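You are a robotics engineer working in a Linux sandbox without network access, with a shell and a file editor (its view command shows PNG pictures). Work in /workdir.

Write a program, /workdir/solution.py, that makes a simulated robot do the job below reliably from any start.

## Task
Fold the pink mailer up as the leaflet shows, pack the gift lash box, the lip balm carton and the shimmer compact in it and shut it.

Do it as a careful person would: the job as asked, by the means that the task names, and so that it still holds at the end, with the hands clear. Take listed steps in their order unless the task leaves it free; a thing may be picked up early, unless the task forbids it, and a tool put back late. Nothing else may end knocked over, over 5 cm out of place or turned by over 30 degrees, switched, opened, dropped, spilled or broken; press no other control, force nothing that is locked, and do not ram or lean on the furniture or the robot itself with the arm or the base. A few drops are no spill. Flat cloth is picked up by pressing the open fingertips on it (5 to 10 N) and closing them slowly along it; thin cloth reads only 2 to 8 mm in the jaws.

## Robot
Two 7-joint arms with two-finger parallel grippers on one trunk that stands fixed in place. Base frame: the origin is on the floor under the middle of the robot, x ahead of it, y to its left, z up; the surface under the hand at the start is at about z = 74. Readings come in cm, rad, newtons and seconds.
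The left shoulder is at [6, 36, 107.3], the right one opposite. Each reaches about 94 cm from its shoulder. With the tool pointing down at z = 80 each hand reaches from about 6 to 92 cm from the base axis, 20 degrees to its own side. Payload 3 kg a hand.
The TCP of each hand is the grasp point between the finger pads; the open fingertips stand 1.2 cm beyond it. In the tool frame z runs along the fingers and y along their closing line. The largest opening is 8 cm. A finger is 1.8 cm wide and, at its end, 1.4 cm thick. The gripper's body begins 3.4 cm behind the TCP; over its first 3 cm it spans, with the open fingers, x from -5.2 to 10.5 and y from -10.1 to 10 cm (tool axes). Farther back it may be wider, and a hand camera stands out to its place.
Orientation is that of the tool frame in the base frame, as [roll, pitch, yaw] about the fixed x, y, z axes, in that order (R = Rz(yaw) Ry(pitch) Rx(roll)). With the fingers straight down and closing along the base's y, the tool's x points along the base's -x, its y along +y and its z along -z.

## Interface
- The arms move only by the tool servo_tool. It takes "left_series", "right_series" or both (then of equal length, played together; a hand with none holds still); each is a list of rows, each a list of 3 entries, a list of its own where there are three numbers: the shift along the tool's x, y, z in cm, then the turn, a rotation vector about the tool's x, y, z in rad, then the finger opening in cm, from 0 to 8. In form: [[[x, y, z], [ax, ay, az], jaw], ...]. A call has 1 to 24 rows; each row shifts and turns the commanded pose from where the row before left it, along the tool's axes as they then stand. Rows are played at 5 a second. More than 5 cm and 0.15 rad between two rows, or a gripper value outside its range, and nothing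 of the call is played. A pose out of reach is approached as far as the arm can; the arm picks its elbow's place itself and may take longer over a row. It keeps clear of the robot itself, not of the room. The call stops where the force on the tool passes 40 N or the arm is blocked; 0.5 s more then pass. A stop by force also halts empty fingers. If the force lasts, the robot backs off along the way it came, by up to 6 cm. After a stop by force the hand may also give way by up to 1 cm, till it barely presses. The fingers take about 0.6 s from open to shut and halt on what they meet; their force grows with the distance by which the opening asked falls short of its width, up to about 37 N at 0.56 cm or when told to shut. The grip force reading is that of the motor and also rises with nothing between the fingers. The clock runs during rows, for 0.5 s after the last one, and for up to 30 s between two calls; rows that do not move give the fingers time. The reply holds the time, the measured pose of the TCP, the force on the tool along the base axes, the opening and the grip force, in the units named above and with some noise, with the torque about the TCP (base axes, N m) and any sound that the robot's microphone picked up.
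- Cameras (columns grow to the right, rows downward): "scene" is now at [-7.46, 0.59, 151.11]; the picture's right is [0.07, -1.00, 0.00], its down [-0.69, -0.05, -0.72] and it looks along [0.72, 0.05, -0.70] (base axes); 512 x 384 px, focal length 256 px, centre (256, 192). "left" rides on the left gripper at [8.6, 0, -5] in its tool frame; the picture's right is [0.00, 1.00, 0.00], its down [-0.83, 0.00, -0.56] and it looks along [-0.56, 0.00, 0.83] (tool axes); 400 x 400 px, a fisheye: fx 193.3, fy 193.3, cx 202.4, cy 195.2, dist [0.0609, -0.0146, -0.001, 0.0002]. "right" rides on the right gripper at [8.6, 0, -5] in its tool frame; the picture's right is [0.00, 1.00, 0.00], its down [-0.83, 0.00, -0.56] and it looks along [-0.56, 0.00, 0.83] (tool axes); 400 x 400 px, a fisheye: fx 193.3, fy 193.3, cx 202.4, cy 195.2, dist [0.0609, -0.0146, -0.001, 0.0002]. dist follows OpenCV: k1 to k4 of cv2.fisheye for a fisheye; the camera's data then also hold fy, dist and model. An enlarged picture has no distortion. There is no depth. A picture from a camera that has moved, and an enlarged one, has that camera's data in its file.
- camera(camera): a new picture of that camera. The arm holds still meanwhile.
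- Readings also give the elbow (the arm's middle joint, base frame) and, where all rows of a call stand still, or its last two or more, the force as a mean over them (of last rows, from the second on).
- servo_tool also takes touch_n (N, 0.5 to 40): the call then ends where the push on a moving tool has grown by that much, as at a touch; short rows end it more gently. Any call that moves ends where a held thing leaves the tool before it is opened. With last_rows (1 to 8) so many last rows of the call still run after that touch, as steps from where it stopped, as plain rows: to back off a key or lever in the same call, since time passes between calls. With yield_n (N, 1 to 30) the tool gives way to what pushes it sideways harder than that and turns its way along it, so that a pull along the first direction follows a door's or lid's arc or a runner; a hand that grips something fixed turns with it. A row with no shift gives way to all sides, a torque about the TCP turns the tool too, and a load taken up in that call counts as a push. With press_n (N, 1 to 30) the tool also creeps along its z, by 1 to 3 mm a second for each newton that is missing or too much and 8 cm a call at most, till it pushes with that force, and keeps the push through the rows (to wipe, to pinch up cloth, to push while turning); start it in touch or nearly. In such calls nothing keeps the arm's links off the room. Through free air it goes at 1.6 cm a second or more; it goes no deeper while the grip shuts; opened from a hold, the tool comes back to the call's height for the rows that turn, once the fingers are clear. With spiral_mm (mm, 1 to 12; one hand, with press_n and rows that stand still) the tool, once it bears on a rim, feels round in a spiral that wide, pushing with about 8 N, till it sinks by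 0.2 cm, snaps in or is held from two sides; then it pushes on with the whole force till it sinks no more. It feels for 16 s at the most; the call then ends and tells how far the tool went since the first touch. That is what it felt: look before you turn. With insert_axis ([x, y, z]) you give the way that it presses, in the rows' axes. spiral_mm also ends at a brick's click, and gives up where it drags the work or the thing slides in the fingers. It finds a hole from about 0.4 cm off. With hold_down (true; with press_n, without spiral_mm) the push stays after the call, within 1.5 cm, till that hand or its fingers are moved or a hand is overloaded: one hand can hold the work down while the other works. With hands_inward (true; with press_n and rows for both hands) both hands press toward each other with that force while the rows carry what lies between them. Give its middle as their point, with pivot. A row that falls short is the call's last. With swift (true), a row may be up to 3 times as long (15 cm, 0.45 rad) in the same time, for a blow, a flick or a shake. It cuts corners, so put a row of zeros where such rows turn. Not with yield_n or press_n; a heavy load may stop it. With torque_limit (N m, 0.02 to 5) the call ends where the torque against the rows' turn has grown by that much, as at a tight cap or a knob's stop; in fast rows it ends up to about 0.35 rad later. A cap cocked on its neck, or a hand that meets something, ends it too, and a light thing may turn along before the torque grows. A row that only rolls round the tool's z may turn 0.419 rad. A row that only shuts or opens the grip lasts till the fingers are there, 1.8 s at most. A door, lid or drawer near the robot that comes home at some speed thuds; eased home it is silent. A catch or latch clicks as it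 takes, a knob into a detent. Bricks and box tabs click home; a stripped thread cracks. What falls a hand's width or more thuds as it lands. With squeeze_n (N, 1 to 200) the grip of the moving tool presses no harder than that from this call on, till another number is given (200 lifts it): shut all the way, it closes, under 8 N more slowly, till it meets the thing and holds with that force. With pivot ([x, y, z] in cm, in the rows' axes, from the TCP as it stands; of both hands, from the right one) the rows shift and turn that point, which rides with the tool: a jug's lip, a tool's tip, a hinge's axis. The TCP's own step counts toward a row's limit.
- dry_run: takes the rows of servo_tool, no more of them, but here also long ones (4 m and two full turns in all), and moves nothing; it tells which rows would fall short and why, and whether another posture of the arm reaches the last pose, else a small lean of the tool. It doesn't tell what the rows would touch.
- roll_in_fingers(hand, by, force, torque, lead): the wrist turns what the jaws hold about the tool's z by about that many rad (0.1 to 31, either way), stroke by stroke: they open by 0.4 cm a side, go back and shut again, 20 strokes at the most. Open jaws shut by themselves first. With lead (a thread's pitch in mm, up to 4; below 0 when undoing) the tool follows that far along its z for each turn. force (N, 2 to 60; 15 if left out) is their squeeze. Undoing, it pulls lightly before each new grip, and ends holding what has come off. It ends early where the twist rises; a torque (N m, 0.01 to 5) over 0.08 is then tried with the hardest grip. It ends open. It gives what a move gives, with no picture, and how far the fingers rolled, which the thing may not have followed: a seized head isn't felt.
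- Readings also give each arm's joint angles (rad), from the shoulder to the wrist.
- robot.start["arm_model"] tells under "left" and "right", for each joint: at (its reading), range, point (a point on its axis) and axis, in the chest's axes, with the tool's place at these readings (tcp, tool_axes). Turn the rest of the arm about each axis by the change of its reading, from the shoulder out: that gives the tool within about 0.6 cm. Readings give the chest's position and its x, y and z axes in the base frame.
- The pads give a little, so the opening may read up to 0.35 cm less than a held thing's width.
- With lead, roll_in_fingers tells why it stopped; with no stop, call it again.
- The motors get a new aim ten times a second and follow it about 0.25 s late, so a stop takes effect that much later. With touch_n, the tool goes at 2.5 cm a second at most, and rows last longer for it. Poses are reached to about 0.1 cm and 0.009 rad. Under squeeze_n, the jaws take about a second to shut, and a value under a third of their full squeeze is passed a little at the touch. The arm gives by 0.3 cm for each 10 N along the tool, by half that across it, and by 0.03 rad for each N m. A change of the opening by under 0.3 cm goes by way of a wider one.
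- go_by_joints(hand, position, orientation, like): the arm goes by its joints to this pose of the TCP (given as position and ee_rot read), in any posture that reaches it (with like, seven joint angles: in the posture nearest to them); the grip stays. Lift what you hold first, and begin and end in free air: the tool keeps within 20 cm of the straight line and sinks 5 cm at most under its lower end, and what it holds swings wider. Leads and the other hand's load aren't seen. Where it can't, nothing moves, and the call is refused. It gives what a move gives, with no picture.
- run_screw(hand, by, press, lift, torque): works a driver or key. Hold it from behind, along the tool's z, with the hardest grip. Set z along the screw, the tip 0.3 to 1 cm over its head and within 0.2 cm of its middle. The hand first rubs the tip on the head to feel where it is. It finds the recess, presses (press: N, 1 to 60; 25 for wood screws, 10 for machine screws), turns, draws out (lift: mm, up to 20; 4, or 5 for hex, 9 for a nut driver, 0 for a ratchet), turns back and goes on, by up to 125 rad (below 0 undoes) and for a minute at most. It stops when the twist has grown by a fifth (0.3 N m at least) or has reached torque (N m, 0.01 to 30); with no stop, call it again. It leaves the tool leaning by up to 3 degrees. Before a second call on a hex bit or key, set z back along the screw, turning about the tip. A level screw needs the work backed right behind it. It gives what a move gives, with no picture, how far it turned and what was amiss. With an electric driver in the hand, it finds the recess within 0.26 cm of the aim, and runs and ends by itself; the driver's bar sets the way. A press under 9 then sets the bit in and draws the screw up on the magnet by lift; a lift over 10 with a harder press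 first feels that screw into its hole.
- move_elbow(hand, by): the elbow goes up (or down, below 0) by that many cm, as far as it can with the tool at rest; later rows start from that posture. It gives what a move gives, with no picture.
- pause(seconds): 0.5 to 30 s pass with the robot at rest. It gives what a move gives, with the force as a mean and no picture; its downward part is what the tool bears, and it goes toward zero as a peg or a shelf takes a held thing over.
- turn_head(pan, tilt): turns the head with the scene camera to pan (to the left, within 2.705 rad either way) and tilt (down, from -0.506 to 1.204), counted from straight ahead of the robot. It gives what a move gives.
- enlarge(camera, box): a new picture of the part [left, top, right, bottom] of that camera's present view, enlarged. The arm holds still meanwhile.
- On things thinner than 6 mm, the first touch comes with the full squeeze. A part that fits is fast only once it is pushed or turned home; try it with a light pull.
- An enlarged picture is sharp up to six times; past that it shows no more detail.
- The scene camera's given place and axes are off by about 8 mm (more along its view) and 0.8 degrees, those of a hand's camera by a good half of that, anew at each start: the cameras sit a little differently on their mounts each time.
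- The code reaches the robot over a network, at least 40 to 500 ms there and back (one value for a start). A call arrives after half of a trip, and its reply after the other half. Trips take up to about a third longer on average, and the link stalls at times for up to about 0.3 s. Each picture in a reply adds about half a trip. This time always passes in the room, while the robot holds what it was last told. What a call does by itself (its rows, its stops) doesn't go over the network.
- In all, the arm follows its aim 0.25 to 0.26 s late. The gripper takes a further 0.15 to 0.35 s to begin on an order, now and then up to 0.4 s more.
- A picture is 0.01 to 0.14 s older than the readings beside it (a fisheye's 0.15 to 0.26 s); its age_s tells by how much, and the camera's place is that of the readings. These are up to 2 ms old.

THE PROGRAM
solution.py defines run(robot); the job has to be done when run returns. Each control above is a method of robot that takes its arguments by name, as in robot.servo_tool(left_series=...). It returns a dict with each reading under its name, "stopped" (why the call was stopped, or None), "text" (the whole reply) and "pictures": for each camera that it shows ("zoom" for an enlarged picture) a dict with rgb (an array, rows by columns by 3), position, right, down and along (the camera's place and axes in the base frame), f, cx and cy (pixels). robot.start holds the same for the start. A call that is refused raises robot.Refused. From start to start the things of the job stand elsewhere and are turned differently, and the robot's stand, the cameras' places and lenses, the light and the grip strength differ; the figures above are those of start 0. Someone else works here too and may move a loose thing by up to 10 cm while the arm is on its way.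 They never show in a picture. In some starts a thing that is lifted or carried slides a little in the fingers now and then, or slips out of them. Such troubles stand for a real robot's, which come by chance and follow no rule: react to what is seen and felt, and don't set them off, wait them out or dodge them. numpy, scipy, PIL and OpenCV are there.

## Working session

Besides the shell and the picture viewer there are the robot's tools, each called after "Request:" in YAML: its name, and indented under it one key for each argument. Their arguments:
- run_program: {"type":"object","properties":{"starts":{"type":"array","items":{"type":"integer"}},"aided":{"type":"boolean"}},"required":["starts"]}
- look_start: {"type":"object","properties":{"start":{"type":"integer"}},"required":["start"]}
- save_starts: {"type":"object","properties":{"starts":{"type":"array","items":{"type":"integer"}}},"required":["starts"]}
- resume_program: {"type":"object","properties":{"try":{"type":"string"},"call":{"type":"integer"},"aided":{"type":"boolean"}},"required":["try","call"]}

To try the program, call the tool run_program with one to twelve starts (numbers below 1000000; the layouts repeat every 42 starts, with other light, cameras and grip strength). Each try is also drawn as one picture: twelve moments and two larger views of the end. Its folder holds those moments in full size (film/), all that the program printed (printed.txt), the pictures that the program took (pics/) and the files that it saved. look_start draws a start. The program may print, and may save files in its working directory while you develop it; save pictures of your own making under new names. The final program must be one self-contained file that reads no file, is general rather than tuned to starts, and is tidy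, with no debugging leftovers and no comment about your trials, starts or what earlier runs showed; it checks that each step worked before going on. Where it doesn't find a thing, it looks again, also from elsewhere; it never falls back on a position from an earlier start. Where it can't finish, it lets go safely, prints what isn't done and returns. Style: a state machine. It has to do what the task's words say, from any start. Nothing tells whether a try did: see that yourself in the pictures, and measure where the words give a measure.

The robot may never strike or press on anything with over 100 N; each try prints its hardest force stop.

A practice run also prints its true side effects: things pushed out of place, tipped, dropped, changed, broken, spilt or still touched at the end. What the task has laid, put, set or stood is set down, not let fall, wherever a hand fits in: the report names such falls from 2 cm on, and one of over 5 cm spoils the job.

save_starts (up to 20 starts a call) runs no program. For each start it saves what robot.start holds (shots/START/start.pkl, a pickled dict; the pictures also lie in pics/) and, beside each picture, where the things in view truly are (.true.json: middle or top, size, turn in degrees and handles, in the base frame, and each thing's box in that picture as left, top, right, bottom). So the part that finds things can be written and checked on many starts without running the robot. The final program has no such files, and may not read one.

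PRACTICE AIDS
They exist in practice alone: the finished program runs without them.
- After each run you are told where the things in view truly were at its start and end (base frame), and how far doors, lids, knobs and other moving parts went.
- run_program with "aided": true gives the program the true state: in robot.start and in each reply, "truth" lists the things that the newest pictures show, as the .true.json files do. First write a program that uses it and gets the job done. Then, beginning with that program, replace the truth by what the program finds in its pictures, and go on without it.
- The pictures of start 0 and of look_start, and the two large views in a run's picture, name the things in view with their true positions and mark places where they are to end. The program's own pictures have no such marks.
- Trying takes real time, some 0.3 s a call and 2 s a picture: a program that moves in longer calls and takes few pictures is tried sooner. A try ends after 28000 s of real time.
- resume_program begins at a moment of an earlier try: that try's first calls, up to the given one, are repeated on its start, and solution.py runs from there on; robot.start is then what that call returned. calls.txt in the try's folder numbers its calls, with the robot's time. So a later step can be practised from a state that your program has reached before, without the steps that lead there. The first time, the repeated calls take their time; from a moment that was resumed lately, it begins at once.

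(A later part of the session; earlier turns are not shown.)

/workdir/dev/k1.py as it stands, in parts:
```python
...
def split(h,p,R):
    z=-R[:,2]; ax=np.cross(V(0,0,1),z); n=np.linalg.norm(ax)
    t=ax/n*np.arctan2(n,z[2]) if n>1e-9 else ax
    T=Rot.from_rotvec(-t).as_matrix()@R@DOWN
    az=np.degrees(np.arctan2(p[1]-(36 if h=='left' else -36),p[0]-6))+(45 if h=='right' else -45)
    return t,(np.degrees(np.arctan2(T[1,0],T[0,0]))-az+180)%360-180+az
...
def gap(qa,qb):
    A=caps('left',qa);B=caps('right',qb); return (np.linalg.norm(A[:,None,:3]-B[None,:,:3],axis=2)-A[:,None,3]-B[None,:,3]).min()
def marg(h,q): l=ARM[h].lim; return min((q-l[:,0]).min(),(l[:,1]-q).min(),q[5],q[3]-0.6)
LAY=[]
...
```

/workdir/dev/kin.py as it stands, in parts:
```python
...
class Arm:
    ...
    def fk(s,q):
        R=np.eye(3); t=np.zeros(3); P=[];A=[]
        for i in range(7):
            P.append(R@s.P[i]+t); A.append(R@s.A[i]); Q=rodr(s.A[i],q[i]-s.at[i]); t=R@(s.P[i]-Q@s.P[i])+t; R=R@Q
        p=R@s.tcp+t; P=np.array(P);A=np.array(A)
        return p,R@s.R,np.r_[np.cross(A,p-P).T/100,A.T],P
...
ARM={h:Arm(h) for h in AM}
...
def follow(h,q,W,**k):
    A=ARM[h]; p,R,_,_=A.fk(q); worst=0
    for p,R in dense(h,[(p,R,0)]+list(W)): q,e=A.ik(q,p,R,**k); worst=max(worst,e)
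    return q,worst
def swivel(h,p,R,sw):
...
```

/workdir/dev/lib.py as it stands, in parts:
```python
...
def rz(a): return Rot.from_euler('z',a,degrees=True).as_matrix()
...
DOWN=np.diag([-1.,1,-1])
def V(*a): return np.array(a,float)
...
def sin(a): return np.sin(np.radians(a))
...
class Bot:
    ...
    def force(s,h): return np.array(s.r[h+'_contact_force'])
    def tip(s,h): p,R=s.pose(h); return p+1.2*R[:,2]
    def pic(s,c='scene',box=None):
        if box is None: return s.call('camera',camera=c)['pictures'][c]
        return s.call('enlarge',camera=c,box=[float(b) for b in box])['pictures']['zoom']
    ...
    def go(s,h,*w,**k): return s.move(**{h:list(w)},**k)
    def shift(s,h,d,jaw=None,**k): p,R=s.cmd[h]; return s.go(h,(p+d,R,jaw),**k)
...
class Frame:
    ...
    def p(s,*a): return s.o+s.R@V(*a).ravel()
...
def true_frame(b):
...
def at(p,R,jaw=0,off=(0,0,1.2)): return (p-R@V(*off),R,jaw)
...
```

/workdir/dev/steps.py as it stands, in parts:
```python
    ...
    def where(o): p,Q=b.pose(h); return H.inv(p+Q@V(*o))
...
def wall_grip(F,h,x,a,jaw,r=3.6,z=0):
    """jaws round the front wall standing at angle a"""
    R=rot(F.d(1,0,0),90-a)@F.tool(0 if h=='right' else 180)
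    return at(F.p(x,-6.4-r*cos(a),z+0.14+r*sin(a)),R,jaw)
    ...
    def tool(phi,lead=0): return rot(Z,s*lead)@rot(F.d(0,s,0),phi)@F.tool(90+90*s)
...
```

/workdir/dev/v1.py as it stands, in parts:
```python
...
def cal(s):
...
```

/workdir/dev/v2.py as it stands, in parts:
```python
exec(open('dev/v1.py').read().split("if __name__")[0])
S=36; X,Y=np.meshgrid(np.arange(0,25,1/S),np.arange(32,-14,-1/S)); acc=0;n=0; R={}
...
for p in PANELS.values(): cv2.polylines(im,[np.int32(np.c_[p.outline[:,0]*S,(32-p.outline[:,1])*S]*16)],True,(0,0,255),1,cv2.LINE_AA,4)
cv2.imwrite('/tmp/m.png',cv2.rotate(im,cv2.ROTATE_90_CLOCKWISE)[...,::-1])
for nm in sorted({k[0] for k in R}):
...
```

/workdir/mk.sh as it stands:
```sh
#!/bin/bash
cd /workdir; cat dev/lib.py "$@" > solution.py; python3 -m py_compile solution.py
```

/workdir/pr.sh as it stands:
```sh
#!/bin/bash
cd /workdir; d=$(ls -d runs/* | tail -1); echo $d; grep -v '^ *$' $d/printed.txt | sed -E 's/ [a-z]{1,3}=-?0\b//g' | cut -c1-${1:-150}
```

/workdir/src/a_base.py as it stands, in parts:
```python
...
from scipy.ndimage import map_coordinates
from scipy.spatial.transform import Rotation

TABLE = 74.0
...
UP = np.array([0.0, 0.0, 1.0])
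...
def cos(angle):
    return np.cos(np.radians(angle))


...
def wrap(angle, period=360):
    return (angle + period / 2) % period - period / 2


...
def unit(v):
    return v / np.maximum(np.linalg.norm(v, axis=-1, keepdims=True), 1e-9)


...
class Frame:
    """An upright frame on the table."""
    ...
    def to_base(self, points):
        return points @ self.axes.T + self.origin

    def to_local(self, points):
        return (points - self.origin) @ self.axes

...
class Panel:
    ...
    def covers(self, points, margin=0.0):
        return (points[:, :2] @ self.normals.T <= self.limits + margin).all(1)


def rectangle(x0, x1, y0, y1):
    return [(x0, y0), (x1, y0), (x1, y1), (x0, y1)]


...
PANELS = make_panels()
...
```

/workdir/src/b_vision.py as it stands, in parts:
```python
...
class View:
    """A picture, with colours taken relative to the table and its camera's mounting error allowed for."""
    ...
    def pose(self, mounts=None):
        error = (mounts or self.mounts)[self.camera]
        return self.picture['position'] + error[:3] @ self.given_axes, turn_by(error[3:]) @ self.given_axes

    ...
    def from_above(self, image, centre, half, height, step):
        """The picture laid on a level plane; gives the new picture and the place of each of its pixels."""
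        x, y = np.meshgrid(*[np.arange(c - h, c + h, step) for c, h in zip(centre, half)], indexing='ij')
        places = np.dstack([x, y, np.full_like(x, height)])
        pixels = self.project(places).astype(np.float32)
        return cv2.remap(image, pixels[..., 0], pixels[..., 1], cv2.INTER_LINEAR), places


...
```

```bash
cd /workdir; cat > dev/k2.py <<'E'
exec(open('/workdir/dev/k1.py').read().split("if __name__")[0])
def run_path(h,W,sw):
    w=(V(40,50 if h=='left' else -48,103),DOWN,8); q=swivel(h,w[0],w[1],sw); Q=[];worst=0;m=9; z0=ARM[h].fk(q)[3][3]
    for x in W:
        q,e=follow(h,q,[x]); Q.append(q); worst=max(worst,e); m=min(m,marg(h,q))
    return Q,worst,m
for sw in (0,30,50):
    q=swivel('right',V(40,-48,103),DOWN,sw); print(sw,q,ARM['right'].fk(q)[3][3])
for s,F,T in sorted(LAY,key=lambda l:l[1].yaw):
    if s not in (12,7,2,18,17,29,11,5,4,9,0,13,26): continue
    out=''
    h,g,v=('left','right',-4.4) if F.yaw<-100 else ('right','left',4.4 if F.yaw<-35 else 0 if F.o[0]<66 else -4.4)
    for sw,sg in ((0,0),(30,30),(50,50),(-30,-30)):
            R=F.tool(90,-35); Hq,e1,m1=run_path(g,[at(F.p(-0.4*v,3,14),F.tool(90),8),at(F.p(-0.4*v,3,0.8),R,8)],sg)
            W=[at(F.p(v,-14,10),F.tool(-90),2),at(F.p(v,-13.6,0),F.tool(-90),2),at(F.p(v,-12.5,3),F.tool(-90,-16),2),at(F.p(v,-6.9,4.85),F.tool(-90),2)]
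            Q,e2,m2=run_path(h,W,sw)
            P,e3,m3=run_path(h,W[:1]+[wall_grip(F,h,3 if h=='right' else -3,58,5,14),wall_grip(F,h,3 if h=='right' else -3,58,5)],sw)
            out+=f' | {h[0]}{v:+.0f} e{e1:.0f},{e2:.0f},{e3:.0f} m{m1:.2f},{m2:.2f},{m3:.2f} g{min(gap(*((Hq[-1],q) if g=="left" else (q,Hq[-1]))) for q in Q):.0f}'
    print(s,F,out)
E
python3 dev/k2.py
```

```text
0 [-0.34 -0.54  0.    2.71 -0.    0.97 -0.34] [ -2.54 -32.98 138.68]
30 [ 0.41 -0.7  -0.72  2.68 -0.51  1.08  0.07] [ -6.24 -47.21 135.43]
50 [ 0.71 -0.94 -0.96  2.65 -0.77  1.26  0.29] [ -6.87 -55.9  129.78]
12 Frame(53.10,27.40,-149.00)  | l-4 e0,0,5 m0.45,0.10,0.00 g9 | l-4 e0,0,9 m0.57,0.34,0.00 g9 | l-4 e34,0,0 m0.00,0.54,0.36 g25 | l-4 e0,0,0 m0.00,0.17,0.05 g9
7 Frame(51.70,6.20,-105.00)  | l-4 e0,0,0 m0.72,-0.31,0.16 g9 | l-4 e0,0,0 m0.75,-0.26,0.15 g6 | l-4 e3,0,0 m0.00,0.00,0.17 g11 | l-4 e0,0,1 m0.46,0.23,-0.58 g9
2 Frame(54.40,25.40,-91.00)  | r+4 e0,0,0 m0.61,0.41,0.72 g-0 | r+4 e0,0,0 m0.32,0.47,0.47 g5 | r+4 e0,0,0 m0.37,0.53,0.37 g7 | r+4 e0,0,0 m0.66,0.47,0.47 g4
18 Frame(49.20,9.30,-86.00)  | r+4 e0,0,0 m0.62,0.26,0.53 g5 | r+4 e0,0,0 m0.54,0.08,0.17 g-1 | r+4 e0,0,0 m0.29,0.14,-0.08 g9 | r+4 e0,0,0 m0.69,0.55,0.01 g9
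29 Frame(43.30,26.20,-84.00)  | r+4 e0,0,0 m0.34,0.27,0.64 g1 | r+4 e0,0,0 m0.40,0.36,0.43 g8 | r+4 e0,0,0 m0.43,0.39,0.28 g9 | r+4 e0,0,0 m0.34,0.47,0.46 g5
17 Frame(40.70,29.00,-74.00)  | r+4 e0,0,0 m0.23,0.40,0.72 g2 | r+4 e0,0,0 m0.30,0.31,0.32 g9 | r+4 e0,0,0 m0.35,0.34,0.17 g9 | r+4 e0,0,0 m0.23,0.50,0.37 g6
11 Frame(63.90,20.60,-61.00)  | r+4 e0,0,0 m0.74,0.33,0.23 g7 | r+4 e0,0,0 m0.71,0.27,-0.06 g3 | r+4 e0,18,8 m0.25,0.00,0.00 g16 | r+4 e0,0,0 m0.53,0.47,-0.01 g9
5 Frame(44.50,10.30,-59.00)  | r+4 e0,0,0 m0.51,-0.06,0.20 g7 | r+4 e0,0,0 m0.51,-0.14,0.02 g3 | r+4 e0,0,0 m0.40,-0.05,-0.47 g9 | r+4 e0,0,0 m0.51,0.37,0.03 g9
4 Frame(48.70,5.00,-26.00)  | r+0 e0,0,0 m0.45,-0.10,-0.37 g8 | r+0 e0,0,3 m0.64,-0.02,0.00 g5 | r+0 e0,1,0 m0.42,0.00,0.00 g9 | r+0 e0,0,2 m0.48,0.18,0.00 g8
9 Frame(59.00,-0.50,-11.00)  | r+0 e0,0,0 m0.36,0.21,0.11 g8 | r+0 e0,0,1 m0.69,0.39,0.00 g8 | r+0 e0,0,0 m0.11,0.15,0.36 g8 | r+0 e0,0,3 m0.00,0.08,0.00 g7
0 Frame(69.00,25.30,-5.00)  | r-4 e0,0,0 m0.73,0.12,0.30 g8 | r-4 e0,0,0 m0.84,0.12,0.38 g5 | r-4 e0,39,22 m0.22,0.00,0.00 g23 | r-4 e0,0,0 m0.43,0.11,0.00 g9
13 Frame(53.10,19.50,20.00)  | r+0 e0,0,0 m-0.11,0.56,0.54 g8 | r+0 e0,0,0 m0.58,0.65,0.24 g5 | r+0 e0,13,5 m0.09,0.00,0.00 g17 | r+0 e0,0,0 m-0.12,0.09,0.00 g8
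26 Frame(55.20,11.20,28.00)  | r+0 e0,0,0 m-0.32,0.63,0.54 g8 | r+0 e0,0,0 m0.37,0.66,0.02 g4 | r+0 e0,4,0 m0.01,0.00,0.04 g11 | r+0 e0,0,0 m0.06,0.61,0.26 g6
```

```bash
cd /workdir; cat > dev/e19.py <<'E'
def run_(robot):
    b=Bot(robot); h='left'; b.go('right',(V(38,-50,103),DOWN,8),step=4.5,quiet=True); b.pic('scene'); F=true_frame(b)
    def show(t):
        b.pic(h); m=b.T['pink mailer']; print(t,m['centre'],m['yaw'],'tip',b.tip(h),'F',b.force(h))
    for n,pitch,jaw,step in ((3,0,8,0.4),(6,0,8,0.4),(12,0,8,0.4),(6,20,8,0.4),(6,-20,8,0.4),(6,0,8,1.5)):
        R=F.tool(-90,pitch); low=abs(sin(pitch))*0.87; m=b.T['pink mailer']; F=Frame(*m['centre'][:2],m['yaw'])
        b.go(h,at(F.p(0,3,4),R,jaw),at(F.p(0,3,0.9+low),R,jaw),quiet=True); b.go(h,at(F.p(0,3,0.25+low),R,jaw),step=0.2,quiet=True)
        p,R=b.cmd[h]; kw=dict(press_n=n,insert_axis=[float(x) for x in R.T@V(0,0,-1)],quiet=True)
        b.go(h,*[(p,R,jaw)]*6,**kw); show(f'n={n} pitch={pitch} on')
        p,R=b.pose(h); b.cmd[h]=(p,R); b.go(h,(p+V(0,4,0),R,jaw),step=step,**kw); show('   +4y')
        p,R=b.pose(h); b.cmd[h]=(p,R); b.go(h,(p,rz(12)@R,jaw),astep=0.03,**kw); show('   +12deg')
        p,R=b.pose(h); b.cmd[h]=(p,R); b.go(h,(p+V(-3,0,0),rz(-12)@R,jaw),step=step,astep=0.03,**kw); show('   -3x-12')
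        b.shift(h,V(0,0,3),quiet=True)
E
./mk.sh dev/steps.py dev/kin.py dev/e19.py
```

```text
(no output)
```

Request:
run_program:
  starts: [1]
  aided: true

```text
start 1: the program ran to its end; ended at 40 s after 27 calls; force stops 1, the hardest at 40 N; side effects: none; picture: runs/053_start1/film.png
truly, at the start (base frame, cm): pink mailer middle [55.9, 10.0, 74.1], turned -86.0 degrees; gift lash box middle [69.8, -24.9, 75.4], turned -7.0 degrees; pink mailer inside top [56.3, 10.0, 74.3], turned -86.0 degrees; lip balm carton middle [61.1, -23.9, 75.4], turned -7.0 degrees; shimmer compact middle [52.4, -22.8, 75.4], turned -97.0 degrees; pink mailer left back ear middle [64.3, 23.5, 74.1], turned to 0.0 degrees (shut 90.0, open 0.0); pink mailer left lid wing middle [74.1, 23.0, 74.1], turned to 0.0 degrees (shut 90.0, open 0.0); pink mailer left outer wall middle [54.9, 23.4, 74.1], turned to 0.0 degrees (shut 90.0, open 0.0); pink mailer left wall top middle [54.6, 26.9, 74.1], turned to 0.0 degrees (shut 90.0, open 0.0); pink mailer left inner wall middle [54.4, 30.3, 74.1], turned to 0.0 degrees (shut 90.0, open 0.0); pink mailer back wall middle [65.5, 10.7, 74.1], turned to -0.0 degrees (shut 90.0, open 0.0); pink mailer lid middle [74.8, 11.5, 74.1], turned to 0.0 degrees (shut 90.0, open 0.0); gift board middle [61.1, -23.9, 74.3], turned -97.0 degrees; pink mailer left front ear middle [45.6, 22.1, 74.1], turned to -0.0 degrees (shut 90.0, open 0.0); pink mailer tuck flap middle [83.8, 12.2, 74.1], turned to -0.0 degrees (shut 90.0, open 0.0); pink mailer front wall middle [46.5, 9.2, 74.1], turned to 0.0 degrees (shut 90.0, open 0.0)
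truly, at the end (base frame, cm): pink mailer middle [55.1, 11.6, 74.1], turned -86.0 degrees; gift lash box middle [69.8, -24.9, 75.4], turned -7.0 degrees; pink mailer inside top [55.5, 11.6, 74.3], turned -86.0 degrees; lip balm carton middle [61.1, -23.9, 75.4], turned -7.0 degrees; shimmer compact middle [52.4, -22.8, 75.4], turned -97.0 degrees; pink mailer back wall middle [64.7, 12.3, 74.1], turned to -0.0 degrees (shut 90.0, open 0.0); pink mailer front wall middle [45.6, 10.8, 74.2], turned to 0.0 degrees (shut 90.0, open 0.0); pink mailer right outer wall middle [56.2, -1.9, 74.2], turned to 0.0 degrees (shut 90.0, open 0.0); pink mailer left outer wall middle [54.1, 25.0, 74.2], turned to 0.0 degrees (shut 90.0, open 0.0); pink mailer right back ear middle [65.5, -0.5, 74.2], turned to 0.0 degrees (shut 90.0, open 0.0); pink mailer left back ear middle [63.5, 25.1, 74.2], turned to 0.0 degrees (shut 90.0, open 0.0); pink mailer lid middle [74.0, 13.0, 74.1], turned to 0.0 degrees (shut 90.0, open 0.0); pink mailer right wall top middle [56.5, -5.4, 74.2], turned to 0.0 degrees (shut 90.0, open 0.0); pink mailer left wall top middle [53.8, 28.5, 74.2], turned to -0.0 degrees (shut 90.0, open 0.0); pink mailer right front ear middle [46.7, -2.0, 74.2], turned to 0.0 degrees (shut 90.0, open 0.0); pink mailer left front ear middle [44.7, 23.6, 74.2], turned to 0.0 degrees (shut 90.0, open 0.0)
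truly, parts that move: pink mailer left back ear turns from 90 (shut) to 0 (open) degrees: 0 at the start, 0 to 0 on the way, 0 at the end; pink mailer left lid wing turns from 90 (shut) to 0 (open) degrees: 0 at the start, 0 to 0 on the way, 0 at the end; pink mailer left outer wall turns from 90 (shut) to 0 (open) degrees: 0 at the start, 0 to 0 on the way, 0 at the end; pink mailer left wall top turns from 90 (shut) to 0 (open) degrees: 0 at the start, 0 to 0 on the way, -0 at the end; pink mailer left inner wall turns from 90 (shut) to 0 (open) degrees: 0 at the start, 0 to 0 on the way, -0 at the end; pink mailer back wall turns from 90 (shut) to 0 (open) degrees: -0 at the start, -0 to -0 on the way, -0 at the end; pink mailer lid turns from 90 (shut) to 0 (open) degrees: 0 at the start, 0 to 0 on the way, 0 at the end; pink mailer left front ear turns from 90 (shut) to 0 (open) degrees: -0 at the start, -0 to -0 on the way, 0 at the end
```

```bash
cd /workdir; ./pr.sh 200 | tail -40
```

```text
runs/053_start1
n=3 pitch=0 on [56.0, 10.0, 74.1] -86.0 tip [58.84 10.2  74.34] F [0.6 0.8 3.2]
   +4y [56.1, 10.7, 74.1] -86.0 tip [58.88 14.25 74.32] F [-0.2 -0.7  4.3]
   +12deg [56.1, 10.7, 74.1] -85.0 tip [58.88 14.27 74.32] F [-1.   1.2  3.3]
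   -3x-12 [55.7, 10.7, 74.1] -86.0 tip [55.89 14.22 74.31] F [-0.4  0.2  2.6]
n=6 pitch=0 on [55.7, 10.7, 74.1] -86.0 tip [58.64 10.93 74.33] F [-2.6  1.4  7.4]
   +4y [55.9, 11.7, 74.1] -86.0 tip [58.67 14.91 74.33] F [-1.4 -1.   6.1]
   +12deg [55.9, 11.6, 74.1] -85.0 tip [58.69 15.01 74.29] F [-1.5  0.   5.6]
   -3x-12 [55.1, 11.6, 74.1] -86.0 tip [55.71 14.97 74.36] F [2.7 0.7 5.4]
#27 t=39.8 l e [-0.12 -0.05  0.09] 0.1d F [-0.3, -1.0, -0.2] w 8.02 stopped in row 3 (left hand): the force on the tool passed its limit a
107.31]
chest axes: [[1.0, 0.0, 0.0], [0.0, 1.0, 0.0], [0.0, 0.0, 1.0]]
head pan, tilt: [-0.014, 0.831]
stops so far: 1, the hardest at 40 N
stopped in row 3 (left hand): the force on the tool passed its limit at 40 N (the readings are from after the stop); the commanded pose is now the measured one
ABORT
```

```bash
cd /workdir
cat > src/c_table.py <<'E'

class Gift:
    """One of the things to pack: its colour, its outline (x across the jaws) and its place in the mailer."""

    HEIGHT = 1.6

    def __init__(self, name, hues, width, length, slot):
        self.name, self.hues, self.width, self.slot, self.round = name, hues, width, slot, length is None
        outline = ([(width / 2 * cos(a), width / 2 * sin(a)) for a in range(0, 360, 15)] if self.round
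                   else rectangle(-width / 2, width / 2, -length / 2, length / 2))
        self.corners = np.array([(x, y, z) for x, y in outline for z in (0, self.HEIGHT)])
        self.area = cv2.contourArea(np.float32(outline))

    def mask(self, view):
        hue, saturation, value = cv2.split(cv2.cvtColor(cv2.GaussianBlur(view.rgb, (0, 0), 0.8), cv2.COLOR_RGB2HSV))
        return np.float32((hue > self.hues[0]) & (hue < self.hues[1]) & (saturation > self.hues[2]) & (value > 28))

    def find(self, view, centre, half, base):
        """The frame of the gift that lies about at this height, and how well it fits; None if it is not seen."""
        top, step = base + self.HEIGHT, 0.1 if max(half) < 20 else 0.25
        mask, places = view.from_above(self.mask(view), centre, half, top, step)
        mask = cv2.morphologyEx(np.uint8(mask > 0.5), cv2.MORPH_CLOSE, np.ones((round(0.5 / step) | 1,) * 2))
        eye, found = view.pose()[0], []
        for contour in cv2.findContours(mask, cv2.RETR_EXTERNAL, cv2.CHAIN_APPROX_NONE)[0]:
            if 0.3 < cv2.contourArea(contour) * step ** 2 / self.area < 2.4:
                rim = places[contour[:, 0, 1], contour[:, 0, 0], :2][::max(1, len(contour) // 120)]
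                found += [self.fit(rim, eye, base, yaw) for yaw in ((0,) if self.round else (0, 45, 90, 135))]
        frame, miss = min(found, key=lambda fit: fit[1], default=(None, np.inf))
        return (frame, miss) if miss < 0.4 else None

    def fit(self, rim, eye, base, yaw):
        def misses(values):
            corners = Frame(*values).to_base(self.corners) + (base - TABLE) * UP
            shadow = eye + (corners - eye) * (base + self.HEIGHT - eye[2]) / (corners[:, 2:] - eye[2])
            hull = shadow[cv2.convexHull(np.float32(shadow[:, :2]), returnPoints=False)[:, 0], :2]
            normals = unit((np.roll(hull, -1, axis=0) - hull)[:, ::-1] * (1, -1))
            return ((rim[:, None] - hull) * normals).sum(2).max(1) + 0.04

        result = least_squares(misses, [*rim.mean(0), yaw], loss='soft_l1', f_scale=0.1, x_scale=(1, 1, 15),
                               max_nfev=25)
        return Frame(*result.x), np.abs(result.fun).mean()


GIFTS = [Gift('gift lash box', (245, 305, 0.3), 4.5, 8.5, -5.2),
         Gift('lip balm carton', (150, 200, 0.3), 4.5, 6.0, 5.2),
         Gift('shimmer compact', (24, 60, 0.42), 5.0, None, 0.0)]
BOARD = 0.6
WORK_AREA = (64, 4), (44, 58)


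class Table:
    """The table's front edge and what stands on it, as points with heights."""

    def __init__(self, view, mailer):
        self.gifts = {}
        for gift in GIFTS:
            found = gift.find(view, (60, -12), (34, 46), TABLE + BOARD)
            if found:
                self.gifts[gift] = found[0]
        rgb, places = view.from_above(view.rgb, *WORK_AREA, TABLE, 0.5)
        red, green, blue = cv2.split(cv2.GaussianBlur(rgb, (0, 0), 1.0))
        local = mailer.frame.to_local(places.reshape(-1, 3))
        blank = np.any([panel.covers(local, 0.8) for panel in PANELS.values()], axis=0).reshape(red.shape)
        tint = np.hypot(red - green, green - blue) / (green + 10)
        level = np.median(green[(tint < 0.04) & ~blank])
        bare = (tint < 0.055) & (green > 0.55 * level)
        top = (bare | blank)[:, abs(places[0, :, 1] - 15) < 40].mean(1) > 0.6
        self.edge = places[np.convolve(top, np.ones(8), 'valid').argmax(), 0, 0]
        taken = np.uint8(~bare & ~blank & (places[..., 0] > self.edge + 1.5))
        taken = cv2.morphologyEx(taken, cv2.MORPH_OPEN, np.ones((3, 3)))
        points = places[taken > 0]
        near_gift = np.zeros(len(points), bool)
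        for frame in self.gifts.values():
            near_gift |= np.linalg.norm(points - frame.origin, axis=1) < 12
        points[:, 2] += np.where(near_gift | (points[:, 1] < -30) | (points[:, 0] < 68), BOARD, 25)
        self.fixed = points[::3]

    def obstacles(self):
        return np.vstack([self.fixed] + [frame.to_base(gift.corners[1::2] * (part, part, 1)) + BOARD * UP
                                         for gift, frame in self.gifts.items() for part in (0.5, 1)])

E
sed -i 's/^from scipy.spatial.transform/from scipy.optimize import least_squares\nfrom scipy.spatial.transform/' src/a_base.py
cat > dev/v3.py <<'E'
exec(open('dev/v1.py').read().split("if __name__")[0]); exec(open('src/c_table.py').read())
ims=[]
for s in (0,2,7,9,10,12,14,16):
    D,m,M,H,Zm=cal(s); W=View(D['wide'],'scene',M); t=time.time(); T=Table(W,m); t=time.time()-t
    def e(g,f,tr): x=tr[g.name]; return np.r_[f.origin[:2]-x['centre'][:2],0 if g.round else wrap(f.yaw-x['yaw'],180)]
    print('    edge',T.edge,f'{t:.1f}s',*[e(g,f,D['truth']) for g,f in T.gifts.items()])
    for g in GIFTS:
        for k in ('88','80'):
            for src in ('gift lash box','shimmer compact'):
                if src!=g.name and not (g is GIFTS[1] and k=='88'): continue
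                v=View(D[src+k],'right',M); tr=D[src+k+'T']; r=g.find(v,tr[g.name]['centre'][:2],(14,14),74.6); r2=g.find(v,tr[g.name]['centre'][:2],(14,14),74)
                print('      ',g.name[:6],k,r and e(g,r[0],tr),r and round(r[1],3),r2 and round(r2[1],3),end='')
    print()
    rgb,pl=W.from_above(W.rgb,*WORK_AREA,74,0.5); im=np.clip(rgb,0,255).astype('u1')
    for p in T.obstacles():
        i,j=int((p[0]-20)*2),int((p[1]+54)*2)
        if 0<=i<im.shape[0] and 0<=j<im.shape[1]: im[i,j]=(255,0,0) if p[2]>80 else (0,0,255) if p[2]<75 else (0,255,0)
    im[int((T.edge-20)*2)]=(255,255,0); ims.append(cv2.resize(im[::-1,::-1],None,fx=1.6,fy=1.6,interpolation=cv2.INTER_NEAREST))
cv2.imwrite('/tmp/m.png',np.vstack([np.hstack(ims[:4]),np.hstack(ims[4:])])[...,::-1])
E
python3 dev/v3.py | grep -E "edge|gift"
```

```text
    edge 42.5 0.4s [0.15 0.11 6.52] [  0.17  -0.01 -11.24] [ 0.03 -0.02  0.  ]
       gift l 88 [0.02 0.13 0.47] 0.098 0.041       gift l 80 [0.04 0.2  0.48] 0.087 0.074       lip ba 88 [0.08 0.11 0.61] 0.17 0.089       lip ba 88 [0.02 0.03 0.28] 0.041 0.054       shimme 88 [0.06 0.02 0.  ] 0.076 0.064       shimme 80 [0.09 0.03 0.  ] 0.038 0.106
    edge 37.5 0.5s [ 0.21 -0.07 12.94] [ 0.04 -0.22  0.  ]
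       gift l 88 [-0.13 -0.13  0.18] 0.106 0.04       gift l 80 [-0.11 -0.05  0.18] 0.104 0.066       lip ba 88 [-0.01 -0.06  1.14] 0.169 0.08       lip ba 88 [ 0.15 -0.16  0.45] 0.037 0.06       shimme 88 [ 0.04 -0.18  0.  ] 0.062 0.042       shimme 80 [ 0.04 -0.18  0.  ] 0.054 0.097
    edge 27.5 0.4s [-0.03 -0.08 -3.61] [ 0.11 -0.14 -6.07] [-0.06 -0.05  0.  ]
       gift l 88 [ 0.14 -0.08 -0.19] 0.086 0.043       gift l 80 [ 0.11 -0.06 -0.36] 0.082 0.073       lip ba 88 [ 0.   -0.01  0.87] 0.197 0.108       lip ba 88 None None None       shimme 88 None None None       shimme 80 [-0.17  0.1   0.  ] 0.05 0.093
    edge 27.5 0.4s [ 0.02 -0.07 -4.34] [ 0.04  0.07 -6.24] [-0.11  0.07  0.  ]
       gift l 88 [0.32 0.26 0.57] 0.284 0.247       gift l 80 [ 0.06  0.13 -0.08] 0.076 0.092       lip ba 88 None None None       lip ba 88 [ 0.08 -0.01 -1.98] 0.248 0.216       shimme 88 None None None       shimme 80 [-0.02 -0.07  0.  ] 0.066 0.071
    edge 37.5 0.4s [ 0.42 -0.39 -3.13] [ 0.64 -0.38 -4.39] [ 0.26 -0.09  0.  ]
       gift l 88 None None None       gift l 80 None None None       lip ba 88 [ 0.54 -0.17 -2.09] 0.203 0.124       lip ba 88 [-0.31 -0.64 -0.04] 0.132 0.104       shimme 88 [-0.34 -0.43  0.  ] 0.076 0.039       shimme 80 [-0.41 -0.41  0.  ] 0.081 0.052
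    edge 27.5 0.3s [-0.15  0.09  5.3 ] [-0.   -0.08  8.13] [-0.34  0.07  0.  ]
       gift l 88 [ 0.03  0.18 -0.79] 0.092 0.037       gift l 80 [ 0.04  0.21 -0.71] 0.079 0.09       lip ba 88 [ 0.02  0.1  -1.39] 0.176 0.093       lip ba 88 [ 0.06 -0.02 -0.19] 0.149 0.091       shimme 88 [-0.03 -0.08  0.  ] 0.34 0.3       shimme 80 [-0.17 -0.    0.  ] 0.071 0.073
    edge 42.5 0.5s [-0.2   0.01 -1.95] [ 0.07 -0.14 -3.31] [-0.31  0.14  0.  ]
       gift l 88 [-0.19  0.09  0.25] 0.156 0.075       gift l 80 [-0.21  0.2   0.26] 0.148 0.037       lip ba 88 [-0.12  0.1  -2.06] 0.208 0.127       lip ba 88 [-0.14 -0.04  1.18] 0.206 0.124       shimme 88 None None None       shimme 80 [-0.06 -0.05  0.  ] 0.094 0.049
    edge 22.5 0.5s [ 0.16 -0.24  3.05] [-0.01 -0.18  0.35] [-0.01 -0.09  0.  ]
       gift l 88 [ 0.   -0.11  0.69] 0.084 0.038       gift l 80 [-0.04 -0.14  0.53] 0.077 0.09       lip ba 88 [-0.   -0.25 -1.38] 0.161 0.076       lip ba 88 [-0.07 -0.24  0.2 ] 0.151 0.081       shimme 88 None None 0.394       shimme 80 [-0.07 -0.15  0.  ] 0.054 0.086
```

View /tmp/m.png

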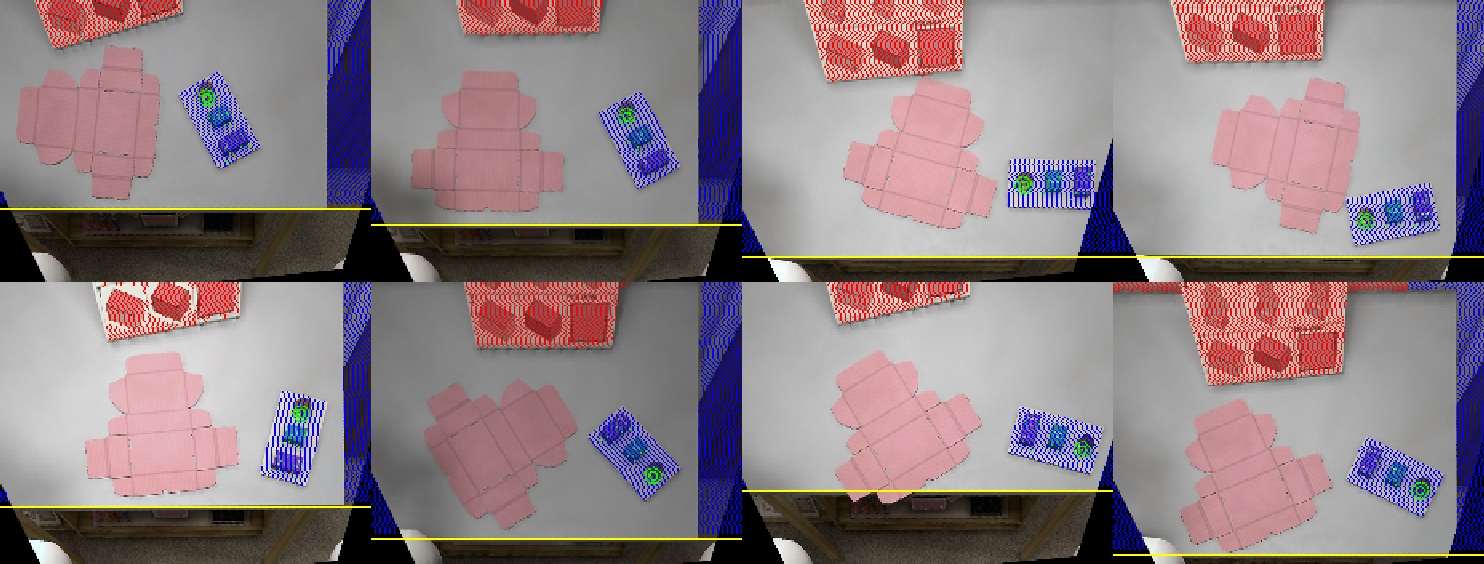

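```bash
cd /workdir && ls && ls src dev
```

```text
__pycache__
dev
mk.sh
mont.py
pics
pr.sh
runs
shots
show_layouts.py
solution.py
src
start0
dev:
e1.py
e10.py
e11.py
e12.py
e13.py
e14.py
e15.py
e16.py
e17.py
e18.py
e19.py
e2.py
e3.py
e4.py
e5.py
e6.py
e7.py
e8.py
e9.py
geo.py
k1.py
k2.py
kin.py
lay.py
lib.py
post.py
steps.py
v1.py
v2.py
v3.py

src:
a_base.py
b_vision.py
c_table.py
```

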